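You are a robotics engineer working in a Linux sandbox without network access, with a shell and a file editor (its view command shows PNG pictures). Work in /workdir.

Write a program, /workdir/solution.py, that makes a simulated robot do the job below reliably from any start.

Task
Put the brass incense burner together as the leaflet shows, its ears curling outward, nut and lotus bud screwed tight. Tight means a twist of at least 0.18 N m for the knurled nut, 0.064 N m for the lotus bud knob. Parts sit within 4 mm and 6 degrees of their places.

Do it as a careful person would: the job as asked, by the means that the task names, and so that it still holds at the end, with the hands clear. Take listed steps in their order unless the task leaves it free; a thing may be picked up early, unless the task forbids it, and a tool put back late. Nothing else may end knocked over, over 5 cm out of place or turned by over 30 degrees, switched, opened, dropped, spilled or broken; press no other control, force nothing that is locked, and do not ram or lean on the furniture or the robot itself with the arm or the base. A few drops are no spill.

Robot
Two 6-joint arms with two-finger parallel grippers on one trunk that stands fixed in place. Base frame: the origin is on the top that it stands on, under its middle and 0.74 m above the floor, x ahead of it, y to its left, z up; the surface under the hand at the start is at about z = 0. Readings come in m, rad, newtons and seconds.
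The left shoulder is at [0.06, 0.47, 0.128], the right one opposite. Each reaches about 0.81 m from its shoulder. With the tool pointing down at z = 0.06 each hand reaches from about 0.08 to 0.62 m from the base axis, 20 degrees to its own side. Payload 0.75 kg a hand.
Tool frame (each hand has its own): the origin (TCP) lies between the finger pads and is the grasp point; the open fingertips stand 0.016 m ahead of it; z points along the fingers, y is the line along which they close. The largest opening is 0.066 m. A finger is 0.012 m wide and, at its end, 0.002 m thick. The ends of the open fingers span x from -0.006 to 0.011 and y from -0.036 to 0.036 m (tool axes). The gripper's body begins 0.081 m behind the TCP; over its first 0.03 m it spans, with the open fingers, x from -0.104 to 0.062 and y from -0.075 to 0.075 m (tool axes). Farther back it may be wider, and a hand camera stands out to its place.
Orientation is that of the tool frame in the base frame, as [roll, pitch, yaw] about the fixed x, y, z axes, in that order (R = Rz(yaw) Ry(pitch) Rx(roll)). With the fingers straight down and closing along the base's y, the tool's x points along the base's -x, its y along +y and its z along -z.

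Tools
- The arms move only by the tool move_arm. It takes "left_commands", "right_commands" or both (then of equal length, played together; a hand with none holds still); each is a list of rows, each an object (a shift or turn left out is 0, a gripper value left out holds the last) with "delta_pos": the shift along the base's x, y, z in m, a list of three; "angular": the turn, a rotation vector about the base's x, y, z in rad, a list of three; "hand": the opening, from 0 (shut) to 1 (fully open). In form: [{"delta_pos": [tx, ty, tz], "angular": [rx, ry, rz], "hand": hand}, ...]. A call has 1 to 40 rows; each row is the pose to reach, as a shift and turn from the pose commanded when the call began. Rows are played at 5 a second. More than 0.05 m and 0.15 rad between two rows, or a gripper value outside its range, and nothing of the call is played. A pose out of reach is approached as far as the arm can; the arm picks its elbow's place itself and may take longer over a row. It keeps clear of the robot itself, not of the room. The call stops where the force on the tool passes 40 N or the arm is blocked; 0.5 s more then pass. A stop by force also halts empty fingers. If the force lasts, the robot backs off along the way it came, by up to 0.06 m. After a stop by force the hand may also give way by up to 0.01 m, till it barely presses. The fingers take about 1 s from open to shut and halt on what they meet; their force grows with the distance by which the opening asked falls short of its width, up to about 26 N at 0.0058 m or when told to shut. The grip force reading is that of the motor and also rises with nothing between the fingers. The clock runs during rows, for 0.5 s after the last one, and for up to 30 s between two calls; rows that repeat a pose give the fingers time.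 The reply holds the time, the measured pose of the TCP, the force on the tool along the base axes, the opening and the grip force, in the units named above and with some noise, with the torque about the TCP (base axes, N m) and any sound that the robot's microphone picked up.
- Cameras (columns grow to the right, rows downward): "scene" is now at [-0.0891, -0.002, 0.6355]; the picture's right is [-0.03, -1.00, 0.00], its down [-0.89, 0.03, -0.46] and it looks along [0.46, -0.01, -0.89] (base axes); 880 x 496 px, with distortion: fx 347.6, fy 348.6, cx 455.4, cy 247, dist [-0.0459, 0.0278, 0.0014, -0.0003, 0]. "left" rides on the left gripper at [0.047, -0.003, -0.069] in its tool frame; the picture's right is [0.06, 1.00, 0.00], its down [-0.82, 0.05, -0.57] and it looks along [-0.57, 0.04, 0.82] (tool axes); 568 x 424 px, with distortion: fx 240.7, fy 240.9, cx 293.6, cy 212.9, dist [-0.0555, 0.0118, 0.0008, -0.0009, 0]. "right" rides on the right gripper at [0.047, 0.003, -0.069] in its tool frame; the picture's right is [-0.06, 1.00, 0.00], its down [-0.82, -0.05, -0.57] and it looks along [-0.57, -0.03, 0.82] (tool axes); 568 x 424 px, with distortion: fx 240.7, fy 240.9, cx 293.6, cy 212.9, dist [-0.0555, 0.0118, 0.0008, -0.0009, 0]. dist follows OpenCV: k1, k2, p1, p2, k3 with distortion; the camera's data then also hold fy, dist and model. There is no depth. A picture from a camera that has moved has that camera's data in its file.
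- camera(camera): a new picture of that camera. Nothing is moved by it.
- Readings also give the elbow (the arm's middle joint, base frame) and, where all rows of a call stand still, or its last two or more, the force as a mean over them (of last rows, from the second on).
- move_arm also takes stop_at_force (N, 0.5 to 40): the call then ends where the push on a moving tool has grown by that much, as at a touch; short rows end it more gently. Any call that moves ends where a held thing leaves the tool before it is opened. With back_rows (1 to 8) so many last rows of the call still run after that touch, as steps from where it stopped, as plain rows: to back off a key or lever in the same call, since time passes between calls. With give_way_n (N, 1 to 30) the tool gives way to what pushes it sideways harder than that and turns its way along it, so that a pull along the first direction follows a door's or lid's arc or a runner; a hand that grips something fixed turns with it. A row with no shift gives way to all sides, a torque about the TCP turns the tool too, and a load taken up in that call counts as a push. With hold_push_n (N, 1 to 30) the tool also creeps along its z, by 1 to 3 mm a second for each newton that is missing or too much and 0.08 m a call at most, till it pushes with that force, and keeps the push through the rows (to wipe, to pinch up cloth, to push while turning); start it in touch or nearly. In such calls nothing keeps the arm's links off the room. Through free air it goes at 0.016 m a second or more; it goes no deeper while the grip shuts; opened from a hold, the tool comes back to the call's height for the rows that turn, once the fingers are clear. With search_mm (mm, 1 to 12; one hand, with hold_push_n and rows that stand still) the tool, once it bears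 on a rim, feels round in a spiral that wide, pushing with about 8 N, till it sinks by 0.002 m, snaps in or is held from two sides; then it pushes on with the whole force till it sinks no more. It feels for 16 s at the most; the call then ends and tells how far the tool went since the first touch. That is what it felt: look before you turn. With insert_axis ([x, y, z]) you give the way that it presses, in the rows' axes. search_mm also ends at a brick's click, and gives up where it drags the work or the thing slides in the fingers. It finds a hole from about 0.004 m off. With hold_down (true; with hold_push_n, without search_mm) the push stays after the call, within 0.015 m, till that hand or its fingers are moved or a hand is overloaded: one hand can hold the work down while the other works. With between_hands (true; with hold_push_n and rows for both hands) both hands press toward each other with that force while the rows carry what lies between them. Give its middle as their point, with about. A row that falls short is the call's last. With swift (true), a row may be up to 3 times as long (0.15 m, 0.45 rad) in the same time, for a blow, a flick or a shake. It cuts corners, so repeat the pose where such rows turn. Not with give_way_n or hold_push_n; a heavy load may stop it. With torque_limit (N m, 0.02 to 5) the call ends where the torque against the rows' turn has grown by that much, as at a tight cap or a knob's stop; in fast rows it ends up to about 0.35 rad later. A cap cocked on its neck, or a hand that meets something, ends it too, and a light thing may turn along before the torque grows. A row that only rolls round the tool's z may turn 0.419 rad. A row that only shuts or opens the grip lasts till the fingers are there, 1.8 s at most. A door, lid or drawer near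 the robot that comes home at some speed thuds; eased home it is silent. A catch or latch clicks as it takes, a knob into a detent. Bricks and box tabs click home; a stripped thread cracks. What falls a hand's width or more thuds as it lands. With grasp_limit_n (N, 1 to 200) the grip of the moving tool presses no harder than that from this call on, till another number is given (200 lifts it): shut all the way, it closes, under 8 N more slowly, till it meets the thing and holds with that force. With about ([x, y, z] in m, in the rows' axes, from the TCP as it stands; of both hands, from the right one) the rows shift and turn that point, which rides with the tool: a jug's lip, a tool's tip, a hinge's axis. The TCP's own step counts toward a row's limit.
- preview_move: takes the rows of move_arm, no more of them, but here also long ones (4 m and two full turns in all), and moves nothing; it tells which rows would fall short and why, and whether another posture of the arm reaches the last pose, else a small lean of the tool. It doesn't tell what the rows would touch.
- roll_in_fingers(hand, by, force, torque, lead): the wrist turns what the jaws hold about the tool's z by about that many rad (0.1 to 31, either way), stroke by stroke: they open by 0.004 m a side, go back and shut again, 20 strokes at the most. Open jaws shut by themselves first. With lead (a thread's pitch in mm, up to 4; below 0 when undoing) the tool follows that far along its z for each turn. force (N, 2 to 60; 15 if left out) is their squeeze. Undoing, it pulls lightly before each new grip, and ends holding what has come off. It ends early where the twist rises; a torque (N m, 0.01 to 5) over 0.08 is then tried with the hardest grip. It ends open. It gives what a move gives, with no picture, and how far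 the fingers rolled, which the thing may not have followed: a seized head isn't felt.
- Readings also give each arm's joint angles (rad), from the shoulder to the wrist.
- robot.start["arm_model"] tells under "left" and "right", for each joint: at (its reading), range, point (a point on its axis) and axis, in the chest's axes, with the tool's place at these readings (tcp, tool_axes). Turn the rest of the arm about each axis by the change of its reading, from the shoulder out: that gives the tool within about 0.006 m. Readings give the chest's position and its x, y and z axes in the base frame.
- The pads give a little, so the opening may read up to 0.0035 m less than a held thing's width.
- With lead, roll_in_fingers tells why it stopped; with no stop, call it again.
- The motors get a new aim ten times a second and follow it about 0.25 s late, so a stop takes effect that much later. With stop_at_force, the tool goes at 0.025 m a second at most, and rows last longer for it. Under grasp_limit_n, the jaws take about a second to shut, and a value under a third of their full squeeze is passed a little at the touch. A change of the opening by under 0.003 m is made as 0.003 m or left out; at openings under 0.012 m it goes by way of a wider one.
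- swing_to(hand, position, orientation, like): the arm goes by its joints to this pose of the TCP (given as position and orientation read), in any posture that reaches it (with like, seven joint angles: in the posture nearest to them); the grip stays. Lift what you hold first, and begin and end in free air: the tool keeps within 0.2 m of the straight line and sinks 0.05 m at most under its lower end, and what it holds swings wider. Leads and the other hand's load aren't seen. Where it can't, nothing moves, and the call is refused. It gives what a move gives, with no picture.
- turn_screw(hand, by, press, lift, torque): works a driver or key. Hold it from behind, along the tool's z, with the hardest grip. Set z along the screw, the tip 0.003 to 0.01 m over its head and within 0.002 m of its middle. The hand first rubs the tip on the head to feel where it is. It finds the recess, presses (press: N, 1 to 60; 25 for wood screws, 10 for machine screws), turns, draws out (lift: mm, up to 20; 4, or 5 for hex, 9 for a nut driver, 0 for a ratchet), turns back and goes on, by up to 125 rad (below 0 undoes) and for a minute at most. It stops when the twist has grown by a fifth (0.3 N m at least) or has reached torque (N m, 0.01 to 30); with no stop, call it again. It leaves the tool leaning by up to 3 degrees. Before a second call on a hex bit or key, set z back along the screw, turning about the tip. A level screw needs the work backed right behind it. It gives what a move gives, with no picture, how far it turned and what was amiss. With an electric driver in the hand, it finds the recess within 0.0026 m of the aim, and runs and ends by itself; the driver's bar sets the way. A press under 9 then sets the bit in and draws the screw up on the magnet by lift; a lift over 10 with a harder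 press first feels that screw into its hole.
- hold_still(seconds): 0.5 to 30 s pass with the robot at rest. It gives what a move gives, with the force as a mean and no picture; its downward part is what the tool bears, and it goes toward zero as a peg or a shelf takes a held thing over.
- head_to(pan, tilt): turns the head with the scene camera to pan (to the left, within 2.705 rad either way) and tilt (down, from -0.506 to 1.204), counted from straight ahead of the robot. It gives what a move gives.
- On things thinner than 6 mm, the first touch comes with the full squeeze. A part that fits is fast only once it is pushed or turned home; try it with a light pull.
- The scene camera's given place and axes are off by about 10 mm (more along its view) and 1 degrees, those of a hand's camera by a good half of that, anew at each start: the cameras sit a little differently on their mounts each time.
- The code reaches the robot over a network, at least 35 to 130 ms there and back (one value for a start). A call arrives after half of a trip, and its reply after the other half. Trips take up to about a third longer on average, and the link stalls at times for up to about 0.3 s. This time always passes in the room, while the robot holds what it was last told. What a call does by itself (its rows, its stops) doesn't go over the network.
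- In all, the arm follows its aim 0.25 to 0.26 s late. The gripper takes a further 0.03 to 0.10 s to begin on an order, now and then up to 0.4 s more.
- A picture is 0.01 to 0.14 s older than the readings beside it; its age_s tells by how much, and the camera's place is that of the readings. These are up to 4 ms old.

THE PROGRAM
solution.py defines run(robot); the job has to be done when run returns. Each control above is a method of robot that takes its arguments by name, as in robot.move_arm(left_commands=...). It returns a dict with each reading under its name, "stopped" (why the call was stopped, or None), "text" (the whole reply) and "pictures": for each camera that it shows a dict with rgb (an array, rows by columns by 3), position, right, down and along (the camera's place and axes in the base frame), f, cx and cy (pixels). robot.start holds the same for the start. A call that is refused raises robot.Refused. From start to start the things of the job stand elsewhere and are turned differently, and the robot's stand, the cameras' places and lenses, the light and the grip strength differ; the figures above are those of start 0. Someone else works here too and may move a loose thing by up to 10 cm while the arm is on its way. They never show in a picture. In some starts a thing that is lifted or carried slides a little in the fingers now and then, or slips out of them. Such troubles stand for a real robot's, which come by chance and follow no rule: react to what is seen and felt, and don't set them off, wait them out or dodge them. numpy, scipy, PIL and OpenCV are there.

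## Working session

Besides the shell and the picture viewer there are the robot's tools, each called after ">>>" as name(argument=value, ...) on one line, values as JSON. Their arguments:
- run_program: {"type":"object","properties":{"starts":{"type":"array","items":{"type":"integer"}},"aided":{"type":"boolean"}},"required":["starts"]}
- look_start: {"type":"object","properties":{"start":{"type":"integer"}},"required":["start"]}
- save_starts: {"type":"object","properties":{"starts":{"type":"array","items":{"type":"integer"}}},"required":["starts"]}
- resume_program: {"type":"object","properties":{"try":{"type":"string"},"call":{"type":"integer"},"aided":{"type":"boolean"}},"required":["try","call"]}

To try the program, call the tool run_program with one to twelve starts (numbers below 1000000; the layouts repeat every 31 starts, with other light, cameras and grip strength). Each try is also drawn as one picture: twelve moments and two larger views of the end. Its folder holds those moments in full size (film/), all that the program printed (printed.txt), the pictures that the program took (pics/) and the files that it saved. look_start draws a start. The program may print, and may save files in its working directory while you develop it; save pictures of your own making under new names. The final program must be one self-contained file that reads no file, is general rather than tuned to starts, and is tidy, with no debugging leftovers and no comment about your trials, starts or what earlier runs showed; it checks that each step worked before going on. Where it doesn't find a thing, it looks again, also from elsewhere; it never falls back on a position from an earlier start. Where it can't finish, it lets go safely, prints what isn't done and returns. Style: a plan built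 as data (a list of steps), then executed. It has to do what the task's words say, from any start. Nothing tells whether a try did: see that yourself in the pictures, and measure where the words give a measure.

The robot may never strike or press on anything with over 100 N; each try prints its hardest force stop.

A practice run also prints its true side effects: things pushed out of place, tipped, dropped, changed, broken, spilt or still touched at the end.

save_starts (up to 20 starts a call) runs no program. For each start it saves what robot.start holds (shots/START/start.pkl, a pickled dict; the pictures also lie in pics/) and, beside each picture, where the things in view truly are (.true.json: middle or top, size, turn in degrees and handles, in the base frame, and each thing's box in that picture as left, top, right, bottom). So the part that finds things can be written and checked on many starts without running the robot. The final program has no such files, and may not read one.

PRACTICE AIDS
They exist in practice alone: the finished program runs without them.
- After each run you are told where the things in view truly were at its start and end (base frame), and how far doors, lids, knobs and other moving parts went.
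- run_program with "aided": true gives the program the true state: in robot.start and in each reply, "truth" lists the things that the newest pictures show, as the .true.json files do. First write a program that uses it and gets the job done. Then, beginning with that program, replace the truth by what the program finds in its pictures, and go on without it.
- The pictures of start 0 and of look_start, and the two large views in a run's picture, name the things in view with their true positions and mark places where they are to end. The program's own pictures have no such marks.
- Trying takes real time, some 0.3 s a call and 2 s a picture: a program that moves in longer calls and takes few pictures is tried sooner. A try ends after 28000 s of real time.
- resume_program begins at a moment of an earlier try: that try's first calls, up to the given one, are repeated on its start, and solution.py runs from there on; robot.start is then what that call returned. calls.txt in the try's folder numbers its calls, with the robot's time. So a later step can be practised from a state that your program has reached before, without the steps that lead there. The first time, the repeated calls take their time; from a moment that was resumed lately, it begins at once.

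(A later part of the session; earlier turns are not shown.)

```bash
cd /workdir; cat src/a_head.py src/b_shapes.py src/c_parts.py src/d_vision.py
```

```text
"""Assembles the brass incense burner: finds the parts, fits them by sight and touch, screws them tight."""
from dataclasses import dataclass
from functools import cached_property

import cv2
import numpy as np
from scipy.linalg import block_diag
from scipy.spatial import ConvexHull
from scipy.spatial.transform import Rotation

MM = 1e-3
UP = np.array([0.0, 0.0, 1.0])


class Trouble(Exception):
    """A step did not come out as it should."""


# ---------------------------------------------------------------- geometry

def unit(a):
    return a / (np.linalg.norm(a, axis=-1, keepdims=True) + 1e-12)


def ramp(x, low, high):
    return np.clip((x - low) / (high - low), 0, 1)


def wrap(angle):
    return (angle + np.pi) % (2 * np.pi) - np.pi


def turn(vector):
    return cv2.Rodrigues(np.asarray(vector, float))[0]


def turn_vector(rotation):
    return cv2.Rodrigues(np.ascontiguousarray(rotation))[0].ravel()


def about(axis, angle):
    """Rotation matrices about a coordinate axis (0, 1 or 2) for any array of angles."""
    angle = np.asarray(angle, float)
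    i, j = (axis + 1) % 3, (axis + 2) % 3
    out = np.zeros(angle.shape + (3, 3))
    out[..., axis, axis] = 1
    out[..., i, i] = out[..., j, j] = np.cos(angle)
    out[..., j, i] = np.sin(angle)
    out[..., i, j] = -np.sin(angle)
    return out


def pose(position=(0, 0, 0), rotation=np.eye(3)):
    position, rotation = np.asarray(position, float), np.asarray(rotation, float)
    out = np.zeros(np.broadcast_shapes(position.shape[:-1], rotation.shape[:-2]) + (4, 4))
    out[..., :3, :3], out[..., :3, 3], out[..., 3, 3] = rotation, position, 1
    return out


def inverse(frame):
    return np.linalg.inv(frame)


def place(frame, points):
    """Points given in a frame, expressed in that frame's parent."""
    points = np.asarray(points, float)
    if points.ndim == 1:
        return frame[..., :3, :3] @ points + frame[..., :3, 3]
    return points @ np.swapaxes(frame[..., :3, :3], -1, -2) + frame[..., None, :3, 3]


def shifted(frame, shift):
    return pose(frame[..., :3, 3] + shift, frame[..., :3, :3])


def turned(frame, vector, centre):
    rotation = turn(vector)
    return pose(centre - rotation @ centre, rotation) @ frame


def turn_between(a, b):
    """The shortest turn that takes direction a to direction b."""
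    axis = np.cross(a, b)
    return unit(axis) * np.arctan2(np.linalg.norm(axis), a @ b)


def heading(frame):
    return np.arctan2(frame[..., 1, 0], frame[..., 0, 0])


# ---------------------------------------------------------------- shapes

class Lathe:
    """A turned solid: a closed outline of (radius, height) in mm, and which of its corners show as creases."""

    def __init__(self, outline, creases=()):
        self.outline = np.array(outline, float) * MM
        self.creases = creases
        ring = about(2, np.arange(24) * np.pi / 12)[:, :, 0]
        rings = np.array([ring * r + UP * z for r, z in self.outline])
        self.corners = rings.reshape(-1, 3)
        self.hulls = np.concatenate([rings[:-1], rings[1:]], 1)

    def edges(self, eye, step):
        """Points and tangents of the outlines and creases that face the eye."""
        start, run = self.outline[:-1], np.diff(self.outline, axis=0)
        length = np.linalg.norm(run, axis=1)
        normal = np.c_[run[:, 1], -run[:, 0]] / length[:, None]
        facing = normal[:, 0] * np.hypot(eye[0], eye[1])
        limit = normal[:, 0] * start[:, 0] + normal[:, 1] * (start[:, 1] - eye[2])
        rows = []
        for i, (r, z) in enumerate(start):
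            if abs(limit[i]) < facing[i]:
                count = max(round(length[i] / step), 1)
                along = start[i] + (np.arange(count)[:, None] + 0.5) / count * run[i]
                for angle in np.arccos(limit[i] / facing[i]) * np.array([1, -1]):
                    rows.append(np.c_[along, np.tile([angle, *run[i] / length[i], 0], (count, 1))])
            if r > 0.5 * MM:
                angle = np.linspace(0, 2 * np.pi, max(int(2 * np.pi * r / step), 16), endpoint=False)
                before, after = (facing[j] * np.cos(angle) > limit[j] for j in (i - 1, i))
                angle = angle[(before != after) | (before & (i in self.creases))]
                rows.append(np.outer(angle, [0, 0, 1, 0, 0, 0]) + [r, z, 0, 0, 0, 1])
        r, z, angle, out, up, around = np.concatenate(rows).T
        c, s = np.cos(angle + np.arctan2(eye[1], eye[0])), np.sin(angle + np.arctan2(eye[1], eye[0]))
        return np.c_[r * c, r * s, z], np.c_[out * c - around * s, out * s + around * c, up]

    def last_hit(self, points, rays):
        """How far along each ray the solid is last met; minus infinity for a miss."""
        start, run = self.outline[:-1], np.diff(self.outline, axis=0)
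        rise = np.where(abs(run[:, 1]) < 1e-6, 1e-6, run[:, 1])
        height = points[:, 2:] - start[:, 1]
        radius, growth = start[:, 0] + run[:, 0] / rise * height, run[:, 0] / rise * rays[:, 2:]
        a = (rays[:, :2] ** 2).sum(1)[:, None] - growth ** 2 + 1e-12
        b = (points[:, :2] * rays[:, :2]).sum(1)[:, None] - radius * growth
        gap = b * b - a * ((points[:, :2] ** 2).sum(1)[:, None] - radius ** 2)
        far = (np.multiply.outer([1, -1], np.sqrt(np.maximum(gap, 0))) - b) / a
        share = (height + far * rays[:, 2:]) / rise
        return np.where((gap > 0) & (share >= 0) & (share <= 1), far, -np.inf).max((0, 2))


class Block:
    """A convex solid, given by its corners in mm."""

    def __init__(self, corners):
        self.corners = np.array(corners, float) * MM
        self.hulls = self.corners[None]
        hull = ConvexHull(self.corners)
        self.planes = hull.equations
        self.sides = [(*np.delete(hull.simplices[f], k), f, g) for f in range(len(hull.simplices))
                      for k, g in enumerate(hull.neighbors[f])
                      if f < g and self.planes[f, :3] @ self.planes[g, :3] < 0.9999]

    def edges(self, eye, step):
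        facing = self.planes @ np.r_[eye, 1] > 0
        points, tangents = [], []
        for a, b, f, g in self.sides:
            if facing[f] != facing[g] or facing[f] and self.planes[f, :3] @ self.planes[g, :3] < 0.5:
                run = self.corners[b] - self.corners[a]
                count = max(round(np.linalg.norm(run) / step), 1)
                points.append(self.corners[a] + (np.arange(count)[:, None] + 0.5) / count * run)
                tangents.append(np.tile(unit(run), (count, 1)))
        return np.concatenate(points), np.concatenate(tangents)

    def last_hit(self, points, rays):
        slope = rays @ self.planes[:, :3].T + 1e-12
        far = -(points @ self.planes[:, :3].T + self.planes[:, 3]) / slope
        enter, leave = np.where(slope < 0, far, -np.inf).max(1), np.where(slope > 0, far, np.inf).min(1)
        return np.where(enter < leave, leave, -np.inf)


def slab(outline, thickness, y=0):
    """A convex outline in x and z, drawn out along y."""
    return Block([(x, y + side * thickness / 2, z) for x, z in outline for side in (-1, 1)])


def box(x0, x1, width, z0, z1, y=0):
    return slab([(x0, z0), (x1, z0), (x1, z1), (x0, z1)], width, y)


class Shape:
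    """Solids that move together, each with its pose in the shape's frame."""

    def __init__(self, *solids):
        self.solids = [s if isinstance(s, tuple) else (s, np.eye(4)) for s in solids]

    def __add__(self, other):
        return Shape(*self.solids, *other.solids)

    def at(self, frame):
        return Shape(*[(solid, frame @ own) for solid, own in self.solids])

    @cached_property
    def corners(self):
        return np.concatenate([place(own, solid.corners) for solid, own in self.solids])

    @cached_property
    def middle(self):
        return (self.corners.min(0) + self.corners.max(0)) / 2

    @cached_property
    def hulls(self):
        """Sets of points whose convex hulls together cover the shape."""
        return [hull for solid, own in self.solids for hull in place(own, solid.hulls)]

    def last_hit(self, points, rays):
        far = np.full(len(points), -np.inf)
        for solid, own in self.solids:
            far = np.maximum(far, solid.last_hit((points - own[:3, 3]) @ own[:3, :3], rays @ own[:3, :3]))
        return far

    def edges(self, eye, step, others=None):
        """The edges seen from the eye: points, tangents, and whether only the room lies beyond each."""
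        points, tangents = [], []
        for solid, own in self.solids:
            p, t = solid.edges(place(inverse(own), eye), step)
            points.append(place(own, p))
            tangents.append(t @ own[:3, :3].T)
        points, tangents = np.concatenate(points), np.concatenate(tangents)
        everything = self + others if others else self
        seen = everything.last_hit(points, unit(eye - points)) < 1.5 * MM
        points, tangents = points[seen], tangents[seen]
        rays = unit(eye - points)
        aside = unit(np.cross(rays, tangents)) * 1.2 * MM
        left, right = (np.isfinite(everything.last_hit(points + side * aside, rays)) for side in (1, -1))
        return points, np.where((left & ~right)[:, None], -tangents, tangents), left != right


# ---------------------------------------------------------------- the burner's parts

HALF_TURN = pose(rotation=about(2, np.pi))
SOCKET_RADIUS, SOCKET_TOP = 70.4, 39.6

FOOT = Shape(Lathe([(0, 0), (66, 0), (66, 8.5), (31, 22), (4, 22), (4, 78), (3.2, 80), (0, 80)], (2, 3, 4, 6)))
STEM = Shape(Lathe([(6.7, 0), (18.3, 0), (25.2, 14), (25.2, 22), (18.3, 36), (6.7, 36), (6.7, 0)], (0, 1, 4, 5)))
SOCKET = Shape(box(60.9, 63.6, 16.8, 15.7, SOCKET_TOP), box(77.2, 79.9, 16.8, 15.7, SOCKET_TOP),
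               box(60.9, 79.9, 2.7, 15.7, SOCKET_TOP, 7.05), box(60.9, 79.9, 2.7, 15.7, SOCKET_TOP, -7.05),
               box(50, 60.9, 11, 25, 34.4))
BOWL = Shape(Lathe([(4.5, 0), (20, 0), (34.7, 4), (49.3, 12), (54.1, 20), (56, 26.4), (53, 37), (49.3, 44), (48.4, 48),
                    (50, 49), (50, 56), (46.2, 56), (46.2, 30), (40, 16), (24, 3), (4.5, 3), (4.5, 0)],
                   (9, 10, 11, 15))) + SOCKET + SOCKET.at(HALF_TURN)
NUT = Shape(Lathe([(4.5, 10), (4.5, 0), (9.7, 0), (9.7, 18.8), (13.3, 18.8), (13.3, 39), (0, 39)], (1, 2, 3, 4, 5)))
EAR = Shape(box(-5, 5, 7.6, 0, 22.4), slab([(-6.5, 22.4), (6.5, 22.4), (10.1, 49.7), (-3.1, 49.7)], 7.6),
            slab([(-3.1, 49.7), (10.1, 49.7), (18.9, 65.6), (13.7, 80), (1.2, 66.8)], 7.6),
            slab([(23.2 + 10.8 * np.cos(a), 74.4 + 10.8 * np.sin(a)) for a in np.arange(20) * np.pi / 10], 10))
NECK = Shape(Lathe([(24.6, 6.4), (41, 6.4), (41, 0), (44, 0), (44, 6.4), (54, 6.4), (54, 10.5), (28.5, 10.5),
                    (28.5, 28), (25.9, 28), (24.6, 25.6), (24.6, 6.4)], range(10)))
CUP = Shape(Lathe([(0, 0), (20.4, 0), (22.9, 3.7), (22.9, 22), (27.5, 22), (27.5, 36), (25.4, 36), (25.4, 31), (0, 31)],
                  (4, 5, 6)))
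LID = Shape(Lathe([(0, 0), (36, 0), (36, 3), (32.7, 6), (32.7, 33.8), (22.5, 43.4), (11, 47.7), (11, 61.6), (3, 61.6),
                   (3, 71), (1.5, 73), (0, 73)], (6, 7, 8)))
BUD = Shape(Lathe([(3.3, 8), (3.3, 0), (9, 0), (9, 4.8), (13.2, 12.3), (13.2, 24.2), (0, 42.2)], (1, 2)))
HOLDER = Shape(box(15.1, 35.3, 18.4, 8, 28.2))
STAND = Shape(box(-60, 60, 60, 0, 8)) + HOLDER + HOLDER.at(HALF_TURN)
IN_STAND = [side @ pose([25.2 * MM, 0, 8 * MM]) for side in (np.eye(4), HALF_TURN)]
LEAFLET_WIDTH = 0.42

ARM_BASES = {"left": pose([0.06, 0.47, 0]), "right": pose([0.06, -0.47, 0])}
PLATE = Block([(111.7 * np.cos(a), 111.7 * np.sin(a), z) for a in np.radians(np.arange(22.5, 360, 45)) for z in (0, 7)])
TURRET = Shape(Lathe([(0, 0), (72, 0), (72, 130), (0, 130)]), box(-200, 0, 112, 0, 50))
MAST_FOOT = Lathe([(0, 0), (47, 0), (47, 60), (0, 60)])
MAST = Shape(MAST_FOOT, box(-170, -110, 62, 300, 301))
LANDMARKS = Shape(MAST_FOOT, *[(PLATE, base) for base in ARM_BASES.values()])


def lying(radius, middle):
    """A turned part on its side, its base toward +x."""
    return pose([middle * MM, 0, radius * MM], about(1, -np.pi / 2))



def fingers(opening):
    """Both fingers in the tool's frame, drawn a little too large."""
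    corners = np.array([(10, -0.5, 17.5), (-2, -0.5, 17.5), (10, 3, 17.5), (-2, 3, 17.5), (-18, 3, -30), (18, 3, -30),
                        (18, 20, -25), (-18, 20, -25), (23, 30, -50), (-26, 6, -55), (-26, 32, -55), (23, 6, -50)])
    return Shape(*[Block((corners + [0, opening / 2 / MM, 0]) * [1, side, 1]) for side in (1, -1)])


class FingerOutline:
    """The fingers' outline as their own camera sees it."""
    middle = np.zeros(3)

    def __init__(self, opening):
        corners = np.array([(16.96, 17.96, -25), (8.74, -0.32, 16.54), (-0.82, -0.85, 15.21), (-16.98, 3.55, -30)]) * MM
        shares = [np.linspace(0, 0.96, 30), np.linspace(0.15, 0.85, 12), np.linspace(0.04, 1, 30)]
        runs = list(zip(corners + [0, opening / 2, 0], np.diff(corners, axis=0), shares))
        points = np.concatenate([start + np.outer(share, run) for start, run, share in runs])
        tangents = np.concatenate([np.tile(unit(run), (len(share), 1)) for _, run, share in runs])
        self.points, self.tangents = np.r_[points, points * [1, -1, 1]], np.r_[-tangents, tangents * [1, -1, 1]]

    def edges(self, *_):
        return self.points, self.tangents, np.ones(len(self.points), bool)

# ---------------------------------------------------------------- pictures

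CLOTH = np.array([90, 115, 82], np.float32)


def camera_pose(picture):
    u, _, v = np.linalg.svd(np.array([picture["right"], picture["down"], picture["along"]]).T)
    return pose(picture["position"], u @ v)


class View:
    """A picture, the place it was taken from, what screens it, and the maps that fitting needs."""

    def __init__(self, picture, frame=None, stuff="brass", screen=None):
        self.rgb = picture["rgb"]
        self.image = cv2.GaussianBlur(self.rgb.astype(np.float32), (0, 0), 0.6)
        self.size = np.array(self.rgb.shape[1::-1])
        self.focal = np.array([picture["f"], picture["fy"]])
        self.centre = np.array([picture["cx"], picture["cy"]])
        self.distortion = np.array(picture["dist"])
        self.frame = camera_pose(picture) if frame is None else frame
        self.open = np.pad(np.ones(self.size[::-1] - 6, np.float32), 3)
        self.stuff, self.screen = stuff, screen

    @property
    def eye(self):
        return self.frame[:3, 3]

    @cached_property
    def green(self):
        r, g, b = self.image.transpose(2, 0, 1)
        return (g > 1.1 * r) & (g > 1.1 * b) & (g > 25)

    @cached_property
    def cloth(self):
        return np.median(self.image[self.green], 0) if self.green.sum() > 500 else CLOTH

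    @cached_property
    def warmth(self):
        r, g, b = (self.image * (CLOTH / CLOTH[1] * self.cloth[1] / self.cloth)).transpose(2, 0, 1)
        return (r - b) / (r + g + b + 30)

    @cached_property
    def material(self):
        """How much each pixel looks like what is sought: brass and wood, or the robot's own grey."""
        r, g, _ = self.image.transpose(2, 0, 1)
        if self.stuff == "robot":
            grey = ramp(r / (g + 1) * self.cloth[1] / self.cloth[0], 1.1, 1.25)
            return np.maximum(grey, ramp(g / self.cloth[1], 0.6, 0.4)) * ramp(self.warmth, 0.22, 0.14)
        return np.maximum(ramp(self.warmth, 0.12, 0.3), ramp(r, 170, 210) * ramp(r - g, -15, -3))

    @cached_property
    def edge_maps(self):
        """Evidence for an outline facing each of 16 ways, then for an inner edge lying each of 8 ways."""
        level = cv2.dilate(self.image, np.ones((3, 3))) + 25
        gx, gy = (cv2.Sobel(self.image, cv2.CV_32F, a, 1 - a, scale=0.25) / level for a in (1, 0))
        xx, yy, xy = (gx * gx).sum(2), (gy * gy).sum(2), (gx * gy).sum(2)
        ways = np.c_[np.cos(np.arange(16) * np.pi / 8), np.sin(np.arange(16) * np.pi / 8)].astype(np.float32)
        steep = [np.sqrt(np.maximum(c * c * xx + s * s * yy + 2 * c * s * xy, 0)) for c, s in ways[:8]]
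        steep = [ramp(steep[k] - steep[k - 4], 0.01, 0.15) for k in range(8)]
        ahead = [cv2.warpAffine(self.material, np.float32([[1, 0, -2 * c], [0, 1, -2 * s]]), tuple(self.size),
                                borderMode=cv2.BORDER_REPLICATE) for c, s in ways]
        maps = [steep[k % 8] * ahead[k - 8] * (1 - 0.7 * ahead[k]) for k in range(16)]
        maps += [0.7 * steep[k] * np.minimum(ahead[k], ahead[k + 8]) for k in range(8)]
        return np.stack([cv2.GaussianBlur(m, (0, 0), 1.2) * self.open for m in maps])

    def pixels(self, points):
        local = (np.asarray(points) - self.eye) @ self.frame[:3, :3]
        x, y = np.moveaxis(local[..., :2] / np.maximum(local[..., 2:], MM), -1, 0)
        rr = np.minimum(x * x + y * y, 3.0)
        k1, k2, p1, p2, _ = self.distortion
        gain = 1 + rr * (k1 + k2 * rr)
        bent = [x * gain + 2 * p1 * x * y + p2 * (rr + 2 * x * x), y * gain + p1 * (rr + 2 * y * y) + 2 * p2 * x * y]
        return np.stack(bent, -1) * self.focal + self.centre

    def rays(self, pixels):
        lens = np.array([[self.focal[0], 0, self.centre[0]], [0, self.focal[1], self.centre[1]], [0, 0, 1]])
        flat = cv2.undistortPoints(np.array(pixels, float).reshape(-1, 1, 2), lens, self.distortion)[:, 0]
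        return np.c_[flat, np.ones(len(flat))] @ self.frame[:3, :3].T

    def on_level(self, pixels, height):
        rays = self.rays(pixels)
        return self.eye + rays * (height - self.eye[2]) / np.minimum(rays[:, 2:], -1e-3)

    def sample(self, image, pixels):
        pixels = pixels.astype(np.float32)
        return cv2.remap(image, pixels[..., 0], pixels[..., 1], cv2.INTER_LINEAR, borderMode=cv2.BORDER_REPLICATE)

    def is_open(self, pixels):
        x, y = np.moveaxis(np.clip(np.round(pixels), 0, self.size - 1).astype(int), -1, 0)
        return self.open[y, x]

    def hide(self, points, margin=3):
        """Leaves out of all fits what lies behind the convex hull of these points."""
        hull = cv2.convexHull(np.round(self.pixels(points)).astype(np.int32))
        cv2.fillConvexPoly(self.open, hull, 0)
        cv2.polylines(self.open, [hull], True, 0, 2 * margin)

    def normals(self, points, tangents):
        pixels = self.pixels(points)
        along = unit(self.pixels(points + 0.1 * MM * tangents) - pixels)
        return pixels, np.c_[along[:, 1], -along[:, 0]]

    def nearest_edges(self, pixels, normals, outer, reach):
        """For each expected edge point: how far along its normal the edge is found, and how surely."""
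        steps = np.arange(-reach - 2.5, reach + 2.51, 0.5)
        lines = pixels[:, None] + steps[:, None] * normals[:, None]
        aside = np.c_[-normals[:, 1], normals[:, 0]][:, None]
        colour = sum(self.sample(self.image, lines + k * aside) for k in (-1, 0, 1)) / 3
        material = self.sample(self.material, lines)
        inner, beyond = material[:, 1:-9], material[:, 9:-1]
        level = np.maximum(colour[:, 5:-3], colour[:, 3:-5]).mean(1, keepdims=True) + 25
        steep = np.linalg.norm((colour[:, 5:-3] - colour[:, 3:-5]) / level, axis=2)
        before, here, after, steps = steep[:, :-2], steep[:, 1:-1], steep[:, 2:], steps[5:-5]
        sure = np.where(outer[:, None], inner * (1 - 0.7 * beyond), np.minimum(inner, beyond))
        sure = sure * (here >= after) * (here > before) * ramp(here, 0.015, 0.09)
        merit = sure * (1 + np.minimum(here, 0.3)) * np.exp(-0.5 * (steps / (0.6 * reach)) ** 2)
        best = np.arange(len(pixels)), merit.argmax(1)
        fraction = (before[best] - after[best]) / np.minimum(before[best] - 2 * here[best] + after[best], -1e-9)
        return steps[best[1]] + 0.25 * np.clip(fraction, -1, 1), sure[best]


# ---------------------------------------------------------------- fitting shapes to edges

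def spread(shift, rotation):
    """A covariance from standard deviations: shift in mm, rotation in degrees, one or three of each."""
    return np.diag(np.r_[np.broadcast_to(shift, 3) * MM, np.radians(np.broadcast_to(rotation, 3))] ** 2)


class Fit:
    """Finds the pose of a shape in a view, near an expected pose with a covariance about the shape's middle."""

    def __init__(self, view, shape, expected, covariance, others=None):
        self.view, self.shape, self.expected, self.others = view, shape, expected, others
        self.belief = np.linalg.inv(covariance)
        self.spread = np.linalg.cholesky(covariance)
        self.frame, self.covariance, self.quality, self.merit, self.count = expected, covariance, 0.0, -np.inf, 0

    def edges(self, frame):
        back = inverse(frame)
        eye = place(back, self.view.eye)
        step = max(np.linalg.norm(eye - self.shape.middle) * 3.5 / self.view.focal[0], MM)
        edges = self.shape.edges(eye, step, self.others and self.others.at(back))
        if self.view.screen:
            points = place(frame, edges[0])
            seen = self.view.screen.last_hit(points, unit(self.view.eye - points)) < 0
            edges = [values[seen] for values in edges]
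        return edges

    def departure(self, frame):
        middle = self.shape.middle
        return np.r_[place(frame, middle) - place(self.expected, middle),
                     turn_vector(frame[:3, :3] @ self.expected[:3, :3].T)]

    def moved(self, frame, change):
        return shifted(turned(frame, change[3:], place(frame, self.shape.middle)), change[:3])

    def measure(self, frame, edges, reach):
        """The edge offsets in pixels, their weights, and how they change with the pose."""
        points, tangents = place(frame, edges[0]), edges[1] @ frame[:3, :3].T
        pixels, normals = self.view.normals(points, tangents)
        offset, weight = self.view.nearest_edges(pixels, normals, edges[2], reach)
        shown = self.view.is_open(pixels)
        weight = weight * shown / (1 + (offset / max(0.3 * reach, 0.5)) ** 2)
        slope = ((self.view.pixels(points + 1e-5 * np.eye(3)[:, None]) - pixels) * normals).sum(2).T / 1e-5
        return offset, weight, np.c_[slope, np.cross(points - place(frame, self.shape.middle), slope)], shown.sum()

    def settle(self, frame, edges, reaches):
        """Slides the shape onto the nearest edges, and keeps the outcome if it is the best so far."""
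        if len(edges[0]) < 8:
            return
        for reach in reaches:
            offset, weight, slope, count = self.measure(frame, edges, reach)
            trust = weight * min(1, 60 / max(count, 1)) * (4 / reach) ** 2
            if reach > 4:
                trust = trust * np.where(edges[2], 3 * weight, 0.1)
            normal = slope.T @ (slope * trust[:, None]) + self.belief
            pull = slope.T @ (trust * offset) - self.belief @ self.departure(frame)
            frame = self.moved(frame, np.linalg.solve(normal, pull))
        away = self.departure(frame)
        quality = weight.sum() / (count + 10)
        merit = quality - 0.004 * away @ self.belief @ away
        if merit > self.merit:
            self.frame, self.quality, self.merit, self.count = frame, quality, merit, count
            self.covariance = np.linalg.inv(normal)

    def scan(self, frame, pixels):
        """Scores shifts of the outline over the picture and returns the best as (score, pose)."""
        points, tangents, outer = self.edges(frame)
        if len(points) < 8:
            return []
        some = np.linspace(0, len(points) - 1, min(len(points), 160)).astype(int)
        at, normals = self.view.normals(place(frame, points[some]), tangents[some] @ frame[:3, :3].T)
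        way = np.round(np.arctan2(normals[:, 1], normals[:, 0]) / (np.pi / 8)).astype(int)
        way = np.where(outer[some], way % 16, 16 + way % 8)[:, None, None]
        grid = np.arange(-pixels, pixels + 1, 2)
        x, y = (np.clip(np.round(at[:, k:k + 1]).astype(int) + grid, 0, self.view.size[k] - 1) for k in (0, 1))
        x, y = x[:, None, :], y[:, :, None]
        score = self.view.edge_maps[way, y, x].sum(0) / (0.7 * self.view.open[y, x].sum(0) + 0.3 * len(some))
        peaks = np.argwhere(score >= cv2.dilate(score, np.ones((5, 5))))
        peaks = peaks[np.argsort(-score[tuple(peaks.T)])[:3]]
        middle = place(frame, self.shape.middle)
        depth = (middle - self.view.eye) @ self.view.frame[:3, 2]
        targets = self.view.eye + depth * self.view.rays(self.view.pixels(middle) + grid[peaks[:, ::-1]])
        return [(score[j, i], shifted(frame, target - middle)) for (j, i), target in zip(peaks, targets)]

    def run(self, shakes=12, turns=(0,)):
        """Searches as widely as the covariance asks, also from these extra turns about the upright."""
        middle = place(self.expected, self.shape.middle)
        sight = middle - self.view.eye
        distance = np.linalg.norm(sight)
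        width = 2.5 * np.linalg.norm(self.spread[:3], 2) / distance
        depth = min(1.5 * np.linalg.norm(unit(sight) @ self.spread[:3]) / distance, 0.2)
        pixels = int(min(width * self.view.focal[0], 80))
        starts = [(0, self.expected)]
        if pixels > 6:
            starts += sorted((found for angle in turns for scale in np.arange(-int(depth / 0.05), int(depth / 0.05) + 1)
                              for found in self.scan(self.moved(self.expected, np.r_[sight * 0.05 * scale, angle * UP]),
                                                     pixels)), key=lambda found: -found[0])[:5]
        for _, frame in starts:
            self.settle(frame, self.edges(frame), (10, 7, 5, 4, 3, 2, 2))
        dice = np.random.default_rng(0)
        for k in range(shakes):
            if k % 4 == 0:
                edges = self.edges(self.frame)
            change = self.spread @ dice.normal(size=6)
            change[:3] *= min(1, 0.02 / width)
            change[:3] += sight * dice.normal() * min(depth / 2, 0.02)
            change[3:] = np.clip(change[3:], -0.06, 0.06)
            self.settle(self.moved(self.frame, change), edges, (7, 5, 4, 3, 2, 2)[k % 2 * 2:])
        self.merit = -np.inf
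        self.settle(self.frame, self.edges(self.frame), (2, 2, 2))
        return self


    def evidence(self):
        """The departure from the expected pose that the picture alone speaks for, and its covariance."""
        information = np.linalg.inv(self.covariance)
        noise = np.linalg.inv(information - 0.999 * self.belief)
        return noise @ information @ self.departure(self.frame), noise
```

```bash
cd /workdir; cat src/e_survey.py src/f_belief.py src/g_arm.py src/h_grips.py
```

```text
# ---------------------------------------------------------------- finding things on the table

def largest_pieces(mask, least):
    count, labels, stats, _ = cv2.connectedComponentsWithStats(mask.astype(np.uint8))
    return [labels == k for k in 1 + np.argsort(-stats[1:, cv2.CC_STAT_AREA]) if stats[k, cv2.CC_STAT_AREA] >= least]


def pixels_of(mask):
    return np.argwhere(mask)[:, ::-1]


def hull_mask(mask):
    return cv2.fillConvexPoly(np.zeros(mask.shape, np.uint8), cv2.convexHull(pixels_of(mask).astype(np.int32)), 1) > 0


def grown(mask, pixels):
    disc = cv2.getStructuringElement(cv2.MORPH_ELLIPSE, (2 * abs(pixels) + 1,) * 2)
    return (cv2.dilate if pixels > 0 else cv2.erode)(mask.astype(np.uint8), disc) > 0


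def outlines_of(mask):
    return cv2.findContours(mask.astype(np.uint8), cv2.RETR_EXTERNAL, cv2.CHAIN_APPROX_NONE)[0]


class Survey:
    """What one picture shows on the table: the leaflet, and the patches that may be parts."""

    def __init__(self, view):
        self.view = view
        for fixture in (MAST, *[TURRET.at(base) for base in ARM_BASES.values()]):
            view.hide(fixture.corners, 2)
        cloth = largest_pieces(grown(view.green, -2), 0.02 * view.green.size)
        table = hull_mask(np.any(cloth, 0)) if cloth else np.zeros_like(view.green)
        r, g, _ = view.image.transpose(2, 0, 1)
        pale = (g > view.cloth[1]) & (r > 1.22 * g * view.cloth[0] / view.cloth[1]) & (view.warmth < 0.16) & (view.open > 0)
        pale |= (r > 245) & (view.open > 0)
        paper = [piece for piece in map(hull_mask, largest_pieces(grown(grown(pale, 2), -3), 300))
                 if (piece & grown(table, -6)).sum() > 300 and 0.02 < (view.warmth[piece] > 0.16).mean() < 0.4
                 and np.ptp(view.on_level(pixels_of(piece), 0), axis=0).max() > 0.17]
        paper = hull_mask(np.any(paper, 0)) if paper else np.zeros_like(table)
        self.leaflet = self.front_edge(paper) if paper.any() else None
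        things = ((view.warmth > 0.16) & (r > 0.3 * view.cloth[0]) | pale) & grown(table, 6) & ~grown(paper, 3) & (view.open > 0)
        self.mask = np.zeros(things.shape, np.uint8)
        self.patches = []
        for outline in outlines_of(grown(grown(things, 1), -1)):
            patch = cv2.drawContours(np.zeros_like(self.mask), [outline], 0, 1, -1) > 0
            where = view.on_level(pixels_of(patch).mean(0), 0.02)[0]
            area = patch.sum() * (np.linalg.norm(where - view.eye) / view.focal[0]) ** 2
            if 2e-4 < area < 0.06 and grown(table, -3)[patch].mean() > 0.5 and not self.on_leaflet(where):
                self.mask[patch] = 1
                self.patches.append((where, np.array(cv2.boundingRect(outline))))

    def front_edge(self, paper):
        """The leaflet's lower front edge: its middle, the way back from it, and its half length at the most."""
        ground = self.view.on_level(outlines_of(paper)[0][:, 0], 0)[:, :2]
        backs = about(2, np.radians(np.arange(360)))[:, :2, 0]
        depth = ground @ backs.T
        on_edge = depth < depth.min(0) + 8 * MM
        best = np.argmax(on_edge.sum(0) * (backs @ unit(min(ground, key=np.linalg.norm)) > 0.6))
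        back = backs[best]
        across = np.array([-back[1], back[0]])
        along = ground[on_edge[:, best]] @ across
        middle = back * depth[:, best].min() + across * (along.min() + along.max()) / 2
        return middle, back, max(LEAFLET_WIDTH - np.ptp(along) / 2, LEAFLET_WIDTH / 2)

    def on_leaflet(self, point):
        if self.leaflet is None:
            return False
        middle, back, half = self.leaflet
        away = point[:2] - middle
        return away @ back > 0 and abs(away @ [-back[1], back[0]]) < half + 0.5 * away @ back

    def silhouette(self, shape, frame):
        """The shape's image as a small mask, and that mask's corner in the picture."""
        hulls = [self.view.pixels(place(frame, hull)) for hull in shape.hulls]
        corner = np.floor(np.concatenate(hulls).min(0)).astype(int) - 6
        size = np.minimum(np.concatenate(hulls).max(0).astype(int) + 7 - corner, 600)
        mask = np.zeros(size[::-1], np.uint8)
        for hull in hulls:
            cv2.fillConvexPoly(mask, cv2.convexHull(np.round(4 * (hull - corner)).astype(np.int32)), 255, cv2.LINE_AA, 2)
        return mask > 200, corner

    def match(self, shape, frame, patch):
        """Slides the shape's silhouette over a patch: how well it can cover it (1 at best), and in which pose."""
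        inside, corner = self.silhouette(shape, frame)
        if not 0.1 * patch[2:].prod() < inside.size or inside.sum() > 3 * patch[2:].prod():
            return 0, frame
        ring = grown(inside, max(2, min(int(np.sqrt(inside.sum()) / 10), 5))) & ~inside
        kernel = (inside / inside.sum() - 0.5 * ring / ring.sum()).astype(np.float32)
        size = np.array(inside.shape[::-1])
        low = patch[:2] + np.minimum(patch[2:] - size, 0) - 8
        span = np.maximum(patch[2:], size) - np.minimum(patch[2:] - size, 0) + 16
        area = cv2.warpAffine(self.mask, np.float32([[1, 0, -low[0]], [0, 1, -low[1]]]), tuple(span))
        _, score, _, at = cv2.minMaxLoc(cv2.matchTemplate(area.astype(np.float32), kernel, cv2.TM_CCORR))
        middle = place(frame, shape.middle)
        moved = self.view.on_level(self.view.pixels(middle) + low + at - corner, middle[2])[0]
        return score, shifted(frame, moved - middle)

    def candidates(self, shape, rest, yaws, near=None, within=np.inf):
        """The best (score, pose) of a shape on each patch."""
        found = []
        for where, patch in self.patches:
            if near is None or np.linalg.norm((where - near)[:2]) < within:
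                frames = pose([*where[:2], 0], about(2, yaws)) @ rest
                score, frame = max((self.match(shape, frame, patch) for frame in frames), key=lambda m: m[0])
                if score > 0.4:
                    found.append(self.match(shape, frame, patch))
        return found

    def covered(self, shape, frame, margin=0):
        """The rows and columns of the pixels that the shape covers."""
        inside, corner = self.silhouette(shape, frame)
        return tuple(np.clip(pixels_of(grown(inside, margin)) + corner, 0, self.view.size - 1).T[::-1])

    def bare_share(self, shape, frame):
        return self.view.green[self.covered(shape, frame)].mean()

    def explain(self, shape, frame):
        """Takes the shape's pixels out of the patches."""
        self.mask[self.covered(shape, frame, 1)] = 0


# ---------------------------------------------------------------- what is known, and how well

def cross_matrix(a):
    return np.cross(np.eye(3), a)


class Belief:
    """One Kalman filter over the errors of both arms, their cameras and all things."""

    def __init__(self):
        self.covariance, self.members = np.zeros((0, 0)), []

    def enrol(self, member, covariance):
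        first = len(self.covariance)
        self.covariance = block_diag(self.covariance, covariance)
        self.members.append(member)
        return slice(first, len(self.covariance))

    def columns(self, slot, slope):
        out = np.zeros((6, len(self.covariance)))
        out[:, slot] = slope
        return out

    def loosen(self, slot, covariance, keep=1.0):
        """Keeps a share of what is known about these errors, and adds new doubt."""
        self.covariance[slot] *= keep
        self.covariance[:, slot] *= keep
        self.covariance[slot, slot] += covariance

    def doubt(self, slope):
        return slope @ self.covariance @ slope.T

    def surprise(self, slope, departure, noise):
        return departure @ np.linalg.solve(self.doubt(slope) + noise, departure)

    def update(self, slope, departure, noise):
        gain = self.covariance @ slope.T @ np.linalg.inv(self.doubt(slope) + noise)
        self.covariance -= gain @ slope @ self.covariance
        self.covariance = (self.covariance + self.covariance.T) / 2
        for member in self.members:
            member.correct(gain[member.slot] @ departure)


class Body:
    """Something with an uncertain pose that rides on a parent: an arm, another body, or None for the table."""

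    def __init__(self, belief):
        self.belief, self.slot = belief, belief.enrol(self, np.zeros((6, 6)))
        self.parent = self.local = None

    def put(self, parent, local, covariance):
        self.parent, self.local = parent, local
        self.belief.loosen(self.slot, covariance, keep=0)

    @property
    def ground(self):
        return self.parent.frame if self.parent else np.eye(4)

    @property
    def frame(self):
        return self.ground @ self.local

    @property
    def pivot(self):
        return np.zeros(3) if isinstance(self.parent, Arm) else self.local[:3, 3]

    def own_slope(self, point):
        axes, lever = self.ground[:3, :3], point - place(self.ground, self.pivot)
        return np.block([[axes, -cross_matrix(lever) @ axes], [0 * axes, axes]])

    def slope(self, point):
        """How all errors shift a point that rides with the body, and turn it."""
        return self.belief.columns(self.slot, self.own_slope(point)) + (self.parent.slope(point) if self.parent else 0)

    def correct(self, change):
        if self.local is not None:
            self.local = shifted(turned(self.local, change[3:], self.pivot), change[:3])

# ---------------------------------------------------------------- the arms

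UPPER_ARM, FOREARM, HAND, ELBOW_OFFSET = 0.30588, 0.2999, 0.1997, 0.196
JOINT_LOW = np.array([-3.0, -1.7, 0.42, -2.7, 0.25, -2.95])
JOINT_HIGH = np.array([3.0, 1.2, 2.92, 2.7, 2.1, 2.95])
JOINT_SAG = np.array([0, 23, 6, 0, 2, 0]) * 1e-3
JOINT_PLAY = np.array([4, 21, 10, 4, 6, 4]) * 1e-3
JOINT_DOUBT = np.r_[[25] * 6, 15, 15, 20, [4] * 6] * 1e-3
FULL_OPENING = 0.066


def between(a, b, shares):
    """Poses on the straight way from a to b."""
    vector = turn_vector(b[:3, :3] @ a[:3, :3].T)
    return np.array([pose(a[:3, 3] + share * (b - a)[:3, 3], turn(share * vector) @ a[:3, :3]) for share in shares])


def gap(a, b):
    """The distance and the angle between two poses."""
    return np.linalg.norm((a - b)[:3, 3]), np.linalg.norm(turn_vector(a[:3, :3] @ b[:3, :3].T))


def within_limits(postures):
    return bool(((postures > JOINT_LOW - 0.12) & (postures < JOINT_HIGH + 0.08)).all())


class Arm:
    """One arm: its kinematics, and moves that allow for the friction and sag of its soft joints."""

    def __init__(self, robot, side, belief):
        self.robot, self.side, self.belief = robot, side, belief
        self.shoulder = place(ARM_BASES[side], [0, 0, 0.128])
        self.errors, self.slot = np.zeros(15), belief.enrol(self, np.diag(JOINT_DOUBT ** 2))
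        self.sag, self.play, self.way = JOINT_SAG.copy(), JOINT_PLAY.copy(), np.zeros(6)
        self.friction_doubt = np.array([np.diag([0.012, 0.3 * play]) ** 2 for play in JOINT_PLAY])
        self.reading = self.load = None
        self.read(robot.start)
        self.command, self.learnt_at = self.forward(self.reading - self.sag), self.reading
        self.mount = inverse(self.read_tool) @ camera_pose(robot.start["pictures"][side])
        self.camera = Body(belief)
        self.camera.put(self, self.mount, spread(5, 0.5))

    def links(self, q):
        """The frames at the six joints; the last is the tool's."""
        frame, out = pose(self.shoulder), []
        upper = UPPER_ARM * about(1, ELBOW_OFFSET)[:, 2]
        for k, (axis, length) in enumerate([(2, 0 * UP), (1, 0 * UP), (1, upper), (2, FOREARM * UP), (1, 0 * UP), (2, HAND * UP)]):
            frame = frame @ pose(length, about(axis, q[..., k]))
            out.append(frame)
        return out

    def forward(self, q):
        return self.links(q)[-1]

    def backward(self, frames):
        """Joint angles for tool poses, with the elbow up and the wrist bent down."""
        wrist = place(frames, [0, 0, -HAND]) - self.shoulder
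        cosine = ((wrist ** 2).sum(-1) - UPPER_ARM ** 2 - FOREARM ** 2) / (2 * UPPER_ARM * FOREARM)
        bend = np.arccos(np.clip(cosine, -1, 1))
        waist = np.arctan2(wrist[..., 1], wrist[..., 0])
        lean = (np.arctan2(np.hypot(wrist[..., 0], wrist[..., 1]), wrist[..., 2])
                - np.arctan2(FOREARM * np.sin(bend), UPPER_ARM + FOREARM * np.cos(bend)))
        rest = np.swapaxes(about(2, waist) @ about(1, lean + bend), -1, -2) @ frames[..., :3, :3]
        return np.stack([waist, lean - ELBOW_OFFSET, bend + ELBOW_OFFSET, np.arctan2(rest[..., 1, 2], rest[..., 0, 2]),
                         np.arccos(np.clip(rest[..., 2, 2], -1, 1)), np.arctan2(rest[..., 2, 1], -rest[..., 2, 0])], -1)

    def error_terms(self, q):
        """How the true joint angles depart from the read ones: by fixed offsets, by flexing, and by a local rest."""
        links = self.links(q)
        flex = np.zeros((6, 3))
        for k, joint in enumerate((1, 2, 4)):
            flex[joint, k] = np.cross(place(links[5], [0, 0, -0.1]) - links[joint][:3, 3], -UP) @ links[joint][:3, 1]
        return np.c_[np.eye(6), flex / [0.5, 0.3, 0.1], np.eye(6)]

    def slope(self, point):
        """How all errors shift a point that rides with the tool, and turn it."""
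        axes = [(frame[:3, axis], frame[:3, 3]) for frame, axis in zip(self.links(self.posture), (2, 1, 1, 2, 1, 2))]
        by_joint = np.array([np.r_[np.cross(axis, point - at), axis] for axis, at in axes]).T
        return self.belief.columns(self.slot, by_joint @ self.error_terms(self.reading))

    def correct(self, change):
        self.errors = self.errors + change

    def unsettle(self, keep, first=9):
        """Forgets a share of the local errors, as after a move or a change of load; or, from the first on, of all."""
        self.errors[first:] *= keep
        doubt = np.diag(JOINT_DOUBT[first:] ** 2) * (1 - keep ** 2)
        self.belief.loosen(slice(self.slot.start + first, self.slot.stop), doubt, keep)

    @property
    def posture(self):
        return self.reading + self.error_terms(self.reading) @ self.errors

    @property
    def frame(self):
        return self.forward(self.posture)

    def note(self, read_tool):
        before, self.read_tool, self.reading = self.reading, read_tool, self.backward(read_tool)
        if before is not None:
            self.unsettle(np.exp(-np.linalg.norm(self.reading - before) / 1.5))

    def read(self, reply):
        self.note(pose(reply[self.side + "_position"], Rotation.from_euler("xyz", reply[self.side + "_orientation"]).as_matrix()))
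        self.width, self.reply = reply[self.side + "_gripper_width"], reply

    def view(self, stuff="brass"):
        picture = self.robot.camera(camera=self.side)["pictures"][self.side]
        self.note(camera_pose(picture) @ inverse(self.mount))
        return View(picture, self.camera.frame, stuff, fingers(self.width).at(self.frame) if stuff == "brass" else None)

    def restate(self):
        """Gives the command anew as a whole pose. Rows only shift it, so this is how it gets known exactly."""
        self.command = self.forward(self.reading - self.sag)
        self.read(self.robot.swing_to(hand=self.side, position=self.command[:3, 3].tolist(),
                                      orientation=Rotation.from_matrix(self.command[:3, :3]).as_euler("xyz").tolist(),
                                      like=list(self.reply[self.side + "_joint angles"])))

    def send(self, frames, opening=None, **options):
        """Plays commanded poses as rows. Tells whether all of them ran."""
        hand = {} if opening is None else {"hand": float(np.clip(opening / FULL_OPENING, 0, 1))}
        for first in range(0, len(frames), 40):
            rows, vector = [], np.zeros(3)
            for frame in frames[first:first + 40]:
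                short = turn_vector(frame[:3, :3] @ self.command[:3, :3].T)
                vector = min(short, short - 2 * np.pi * unit(short), key=lambda other: np.linalg.norm(other - vector))
                rows.append({"delta_pos": (frame - self.command)[:3, 3].tolist(), "angular": vector.tolist(), **hand})
            self.read(self.robot.move_arm(**{self.side + "_commands": rows}, **options))
            self.command = frames[first + len(rows) - 1]
            if self.reply["stopped"] or "out of reach" in self.reply["text"]:
                stopped = self.reply
                self.restate()
                self.reply = stopped
                return False
        return True

    def follow(self, postures, opening=None, free=True):
        """Goes through true postures, each joint commanded as far past its goal as its friction holds it back."""
        last, commands, moved = self.reading, [self.backward(self.command)], np.zeros(6, bool)
        for posture in postures:
            goal = posture - self.error_terms(posture) @ self.errors
            moving = abs(goal - last) > 0.001
            self.way = np.where(moving, np.sign(goal - last), self.way)
            last, moved = np.where(moving, goal, last), moved | moving
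            commands.append(np.where(moving, goal - self.sag + self.way * self.play, commands[-1]))
        frames = []
        for a, b in zip(commands, commands[1:]):
            distance, angle = gap(self.forward(a), self.forward(b))
            frames += list(self.forward(np.linspace(a, b, int(max(distance / 0.04, angle / 0.125)) + 2)[1:]))
        if not self.send(frames + frames[-1:], opening):
            raise Trouble(f"the {self.side} arm was stopped: {self.reply['stopped'] or 'out of reach'}")
        if free:
            self.learn_friction(self.reading - last, moved * self.way)

    def learn_friction(self, miss, way):
        """A small Kalman filter per joint for its sag and for the half width of its friction."""
        travel, self.learnt_at = np.linalg.norm(self.reading - self.learnt_at), self.reading
        self.friction_doubt[:, 0, 0] += (0.3 * JOINT_PLAY + 0.002) ** 2 * (min(travel, 1) + 0.03)
        self.friction_doubt[:, 1, 1] += (0.1 * JOINT_PLAY) ** 2 * (min(travel, 1) + 0.03)
        slope = np.c_[abs(way), -way]
        shared = np.einsum("jab,jb->ja", self.friction_doubt, slope)
        gain = shared / ((shared * slope).sum(1) + 0.002 ** 2)[:, None]
        self.friction_doubt -= gain[:, :, None] * shared[:, None]
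        self.sag, self.play = self.sag + gain[:, 0] * miss, np.maximum(self.play + gain[:, 1] * miss, 0)

    def line(self, goal, step=0.02, opening=None, free=True):
        """Moves the tool straight to a pose, by rows of this length."""
        distance, angle = gap(self.frame, goal)
        count = int(max(distance / step, angle / 0.1)) + 1
        postures = self.backward(between(self.frame, goal, np.arange(1, count + 1) / count))
        if not within_limits(postures):
            raise Trouble(f"the {self.side} arm does not reach there")
        self.follow(postures, opening, free)

    def settle(self, goal, within=MM, step=0.02):
        """Moves to a pose in free air, and corrects until the tool is over it."""
        for _ in range(4):
            self.line(goal, step)
            if np.linalg.norm((self.frame - goal)[:3, 3] * [1, 1, 0.4]) < within:
                return

    def open_to(self, opening, **options):
        self.send([self.command] * 2, opening, **options)

    def ease(self, opening=None):
        """Takes back whatever push the command still holds, so that the arm stays put when it lets go."""
        self.send([self.forward(self.reading - self.sag)] * 2, opening)

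    def twist(self, to, step=0.4, **options):
        """Rolls the wrist to an angle. Tells whether it got there."""
        by = to - self.backward(self.command)[5]
        return self.send(self.command @ pose(rotation=about(2, np.linspace(0, by, int(abs(by) / step) + 2)[1:])), **options)

# ---------------------------------------------------------------- how each part lies and is held

def tool_at(position, yaw, pitch=0.0):
    """The tool pointing down, or by pitch toward yaw; it closes across that direction."""
    return pose(position, about(2, yaw) @ about(1, np.pi - pitch))


@dataclass
class Grip:
    frame: np.ndarray
    width: float
    opening: float
    cost: float


def grips(point, width, pitches, yaws=(0,), depth=8, aside=2, room=26, cost=0.0, best=0):
    """Grips that put a point of the part (mm) between the pads, this far ahead of the TCP and beside it."""
    return [Grip(tool_at(np.array(point) * MM, np.radians(yaw), np.radians(pitch)) @ pose([-aside * MM, 0, -depth * MM]),
                 width * MM, min((width + room) * MM, FULL_OPENING), cost + min(abs(pitch - best) / 45, 1) ** 2)
            for yaw in yaws for pitch in pitches]


def rim_grips():
    return [Grip(pose(rotation=about(2, np.radians(angle))) @ grip.frame, grip.width, grip.opening, grip.cost)
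            for angle in (45, 68, 90, 112, 135) for grip in grips((48.1, 0, 51), 3.8, (-25, 0, 25), (90, -90), room=24)]


class Kind:
    """A sort of part: its shape, its symmetry, its grips, the ways it can lie on the table,
    and the share by which a fit may misjudge its distance."""

    def __init__(self, shape, symmetry, grip_list, rests=(np.eye(4),), fallen=(), haze=0.008):
        self.shape, self.grips, self.rests, self.fallen, self.haze = shape, grip_list, list(rests), list(fallen), haze
        self.round = symmetry > 2
        self.spins = pose(rotation=about(2, np.arange(symmetry) * 2 * np.pi / symmetry))

    def yaws(self, rest, count):
        """The turns about the upright that make a difference to this way of lying."""
        return np.arange(1 if self.round and abs(rest[2, 2]) > 0.99 else count) * 2 * np.pi / count


def small_part_grips(height, width, length):
    """From above on the axis for screwing, at a slant for standing it up, and by its ends where there is no room."""
    by_ends = pose(length / 2 * MM * UP, about(0, np.pi / 2))
    return (grips((0, 0, height), width, [0], depth=5, aside=0)
            + grips((0, 0, height), width, (-135, -112, -90, -68, -46, -40, 45, 51, 57, 68, 90, 112, 135), depth=9)
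            + [Grip(by_ends @ grip.frame, grip.width, grip.opening, 3) for grip in grips((0, 0, 0), length, [0], room=20)])


LEANS = (-30, -15, 0, 15, 30, 45)
KINDS = {
    "foot": Kind(FOOT, 16, grips((0, 0, 62), 8, LEANS, room=30)),
    "bowl": Kind(BOWL, 2, rim_grips()),
    "stand": Kind(STAND, 2, []),
    "neck": Kind(NECK, 16, grips((0, 0, 21), 57, LEANS)),
    "lid": Kind(LID, 16, grips((0, 0, 57), 22, LEANS)),
    "cup": Kind(CUP, 16, grips((0, 0, 32), 55, LEANS[:-1])),
    "stem": Kind(STEM, 16, grips((0, 0, 18), 50.4, LEANS, depth=5)),
    "nut": Kind(NUT, 16, small_part_grips(28.5, 26.6, 39), [lying(13.3, 19.5), np.eye(4)], haze=0.02),
    "bud": Kind(BUD, 16, small_part_grips(18.5, 27, 41), [lying(13.3, 21), np.eye(4)], haze=0.06),
    "ear": Kind(EAR, 1, grips((2, 0, 38), 7.6, (-45, *LEANS), depth=6) + grips((2, 0, 38), 7.6, (-45, *LEANS), [180], depth=6, cost=1.5), [], haze=0.015),
}


class Thing(Body):
    """A part, or the ears' stand: its parent is what it sits on, or the arm that holds it."""

    def __init__(self, belief, name):
        super().__init__(belief)
        self.name, self.kind = name, KINDS[name.split()[-1]]
        self.shape, self.grip, self.failed = self.kind.shape, None, []
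        self.inspected, self.seated = True, False

    @property
    def middle(self):
        return place(self.frame, self.shape.middle)

    @property
    def solid(self):
        return self.shape.at(self.frame)

    @property
    def root(self):
        return self.parent.root if isinstance(self.parent, Thing) else self

    @property
    def on_burner(self):
        return self.parent is not None and self.root.name == "foot" and not self.grip

    @property
    def freedom(self):
        """How it may have moved unseen."""
        if self.grip:
            return spread([2.5, 1, 3], [3, 5, 3])
        if self.parent:
            return spread(1.5, [1.5, 1.5, 3])
        return spread([5, 5, 0.5], [0.3, 0.3, 6])

    def lay(self, frame, shift, rotation):
        self.put(None, frame, spread([shift, shift, 0.3], [0.2, 0.2, rotation]))
```

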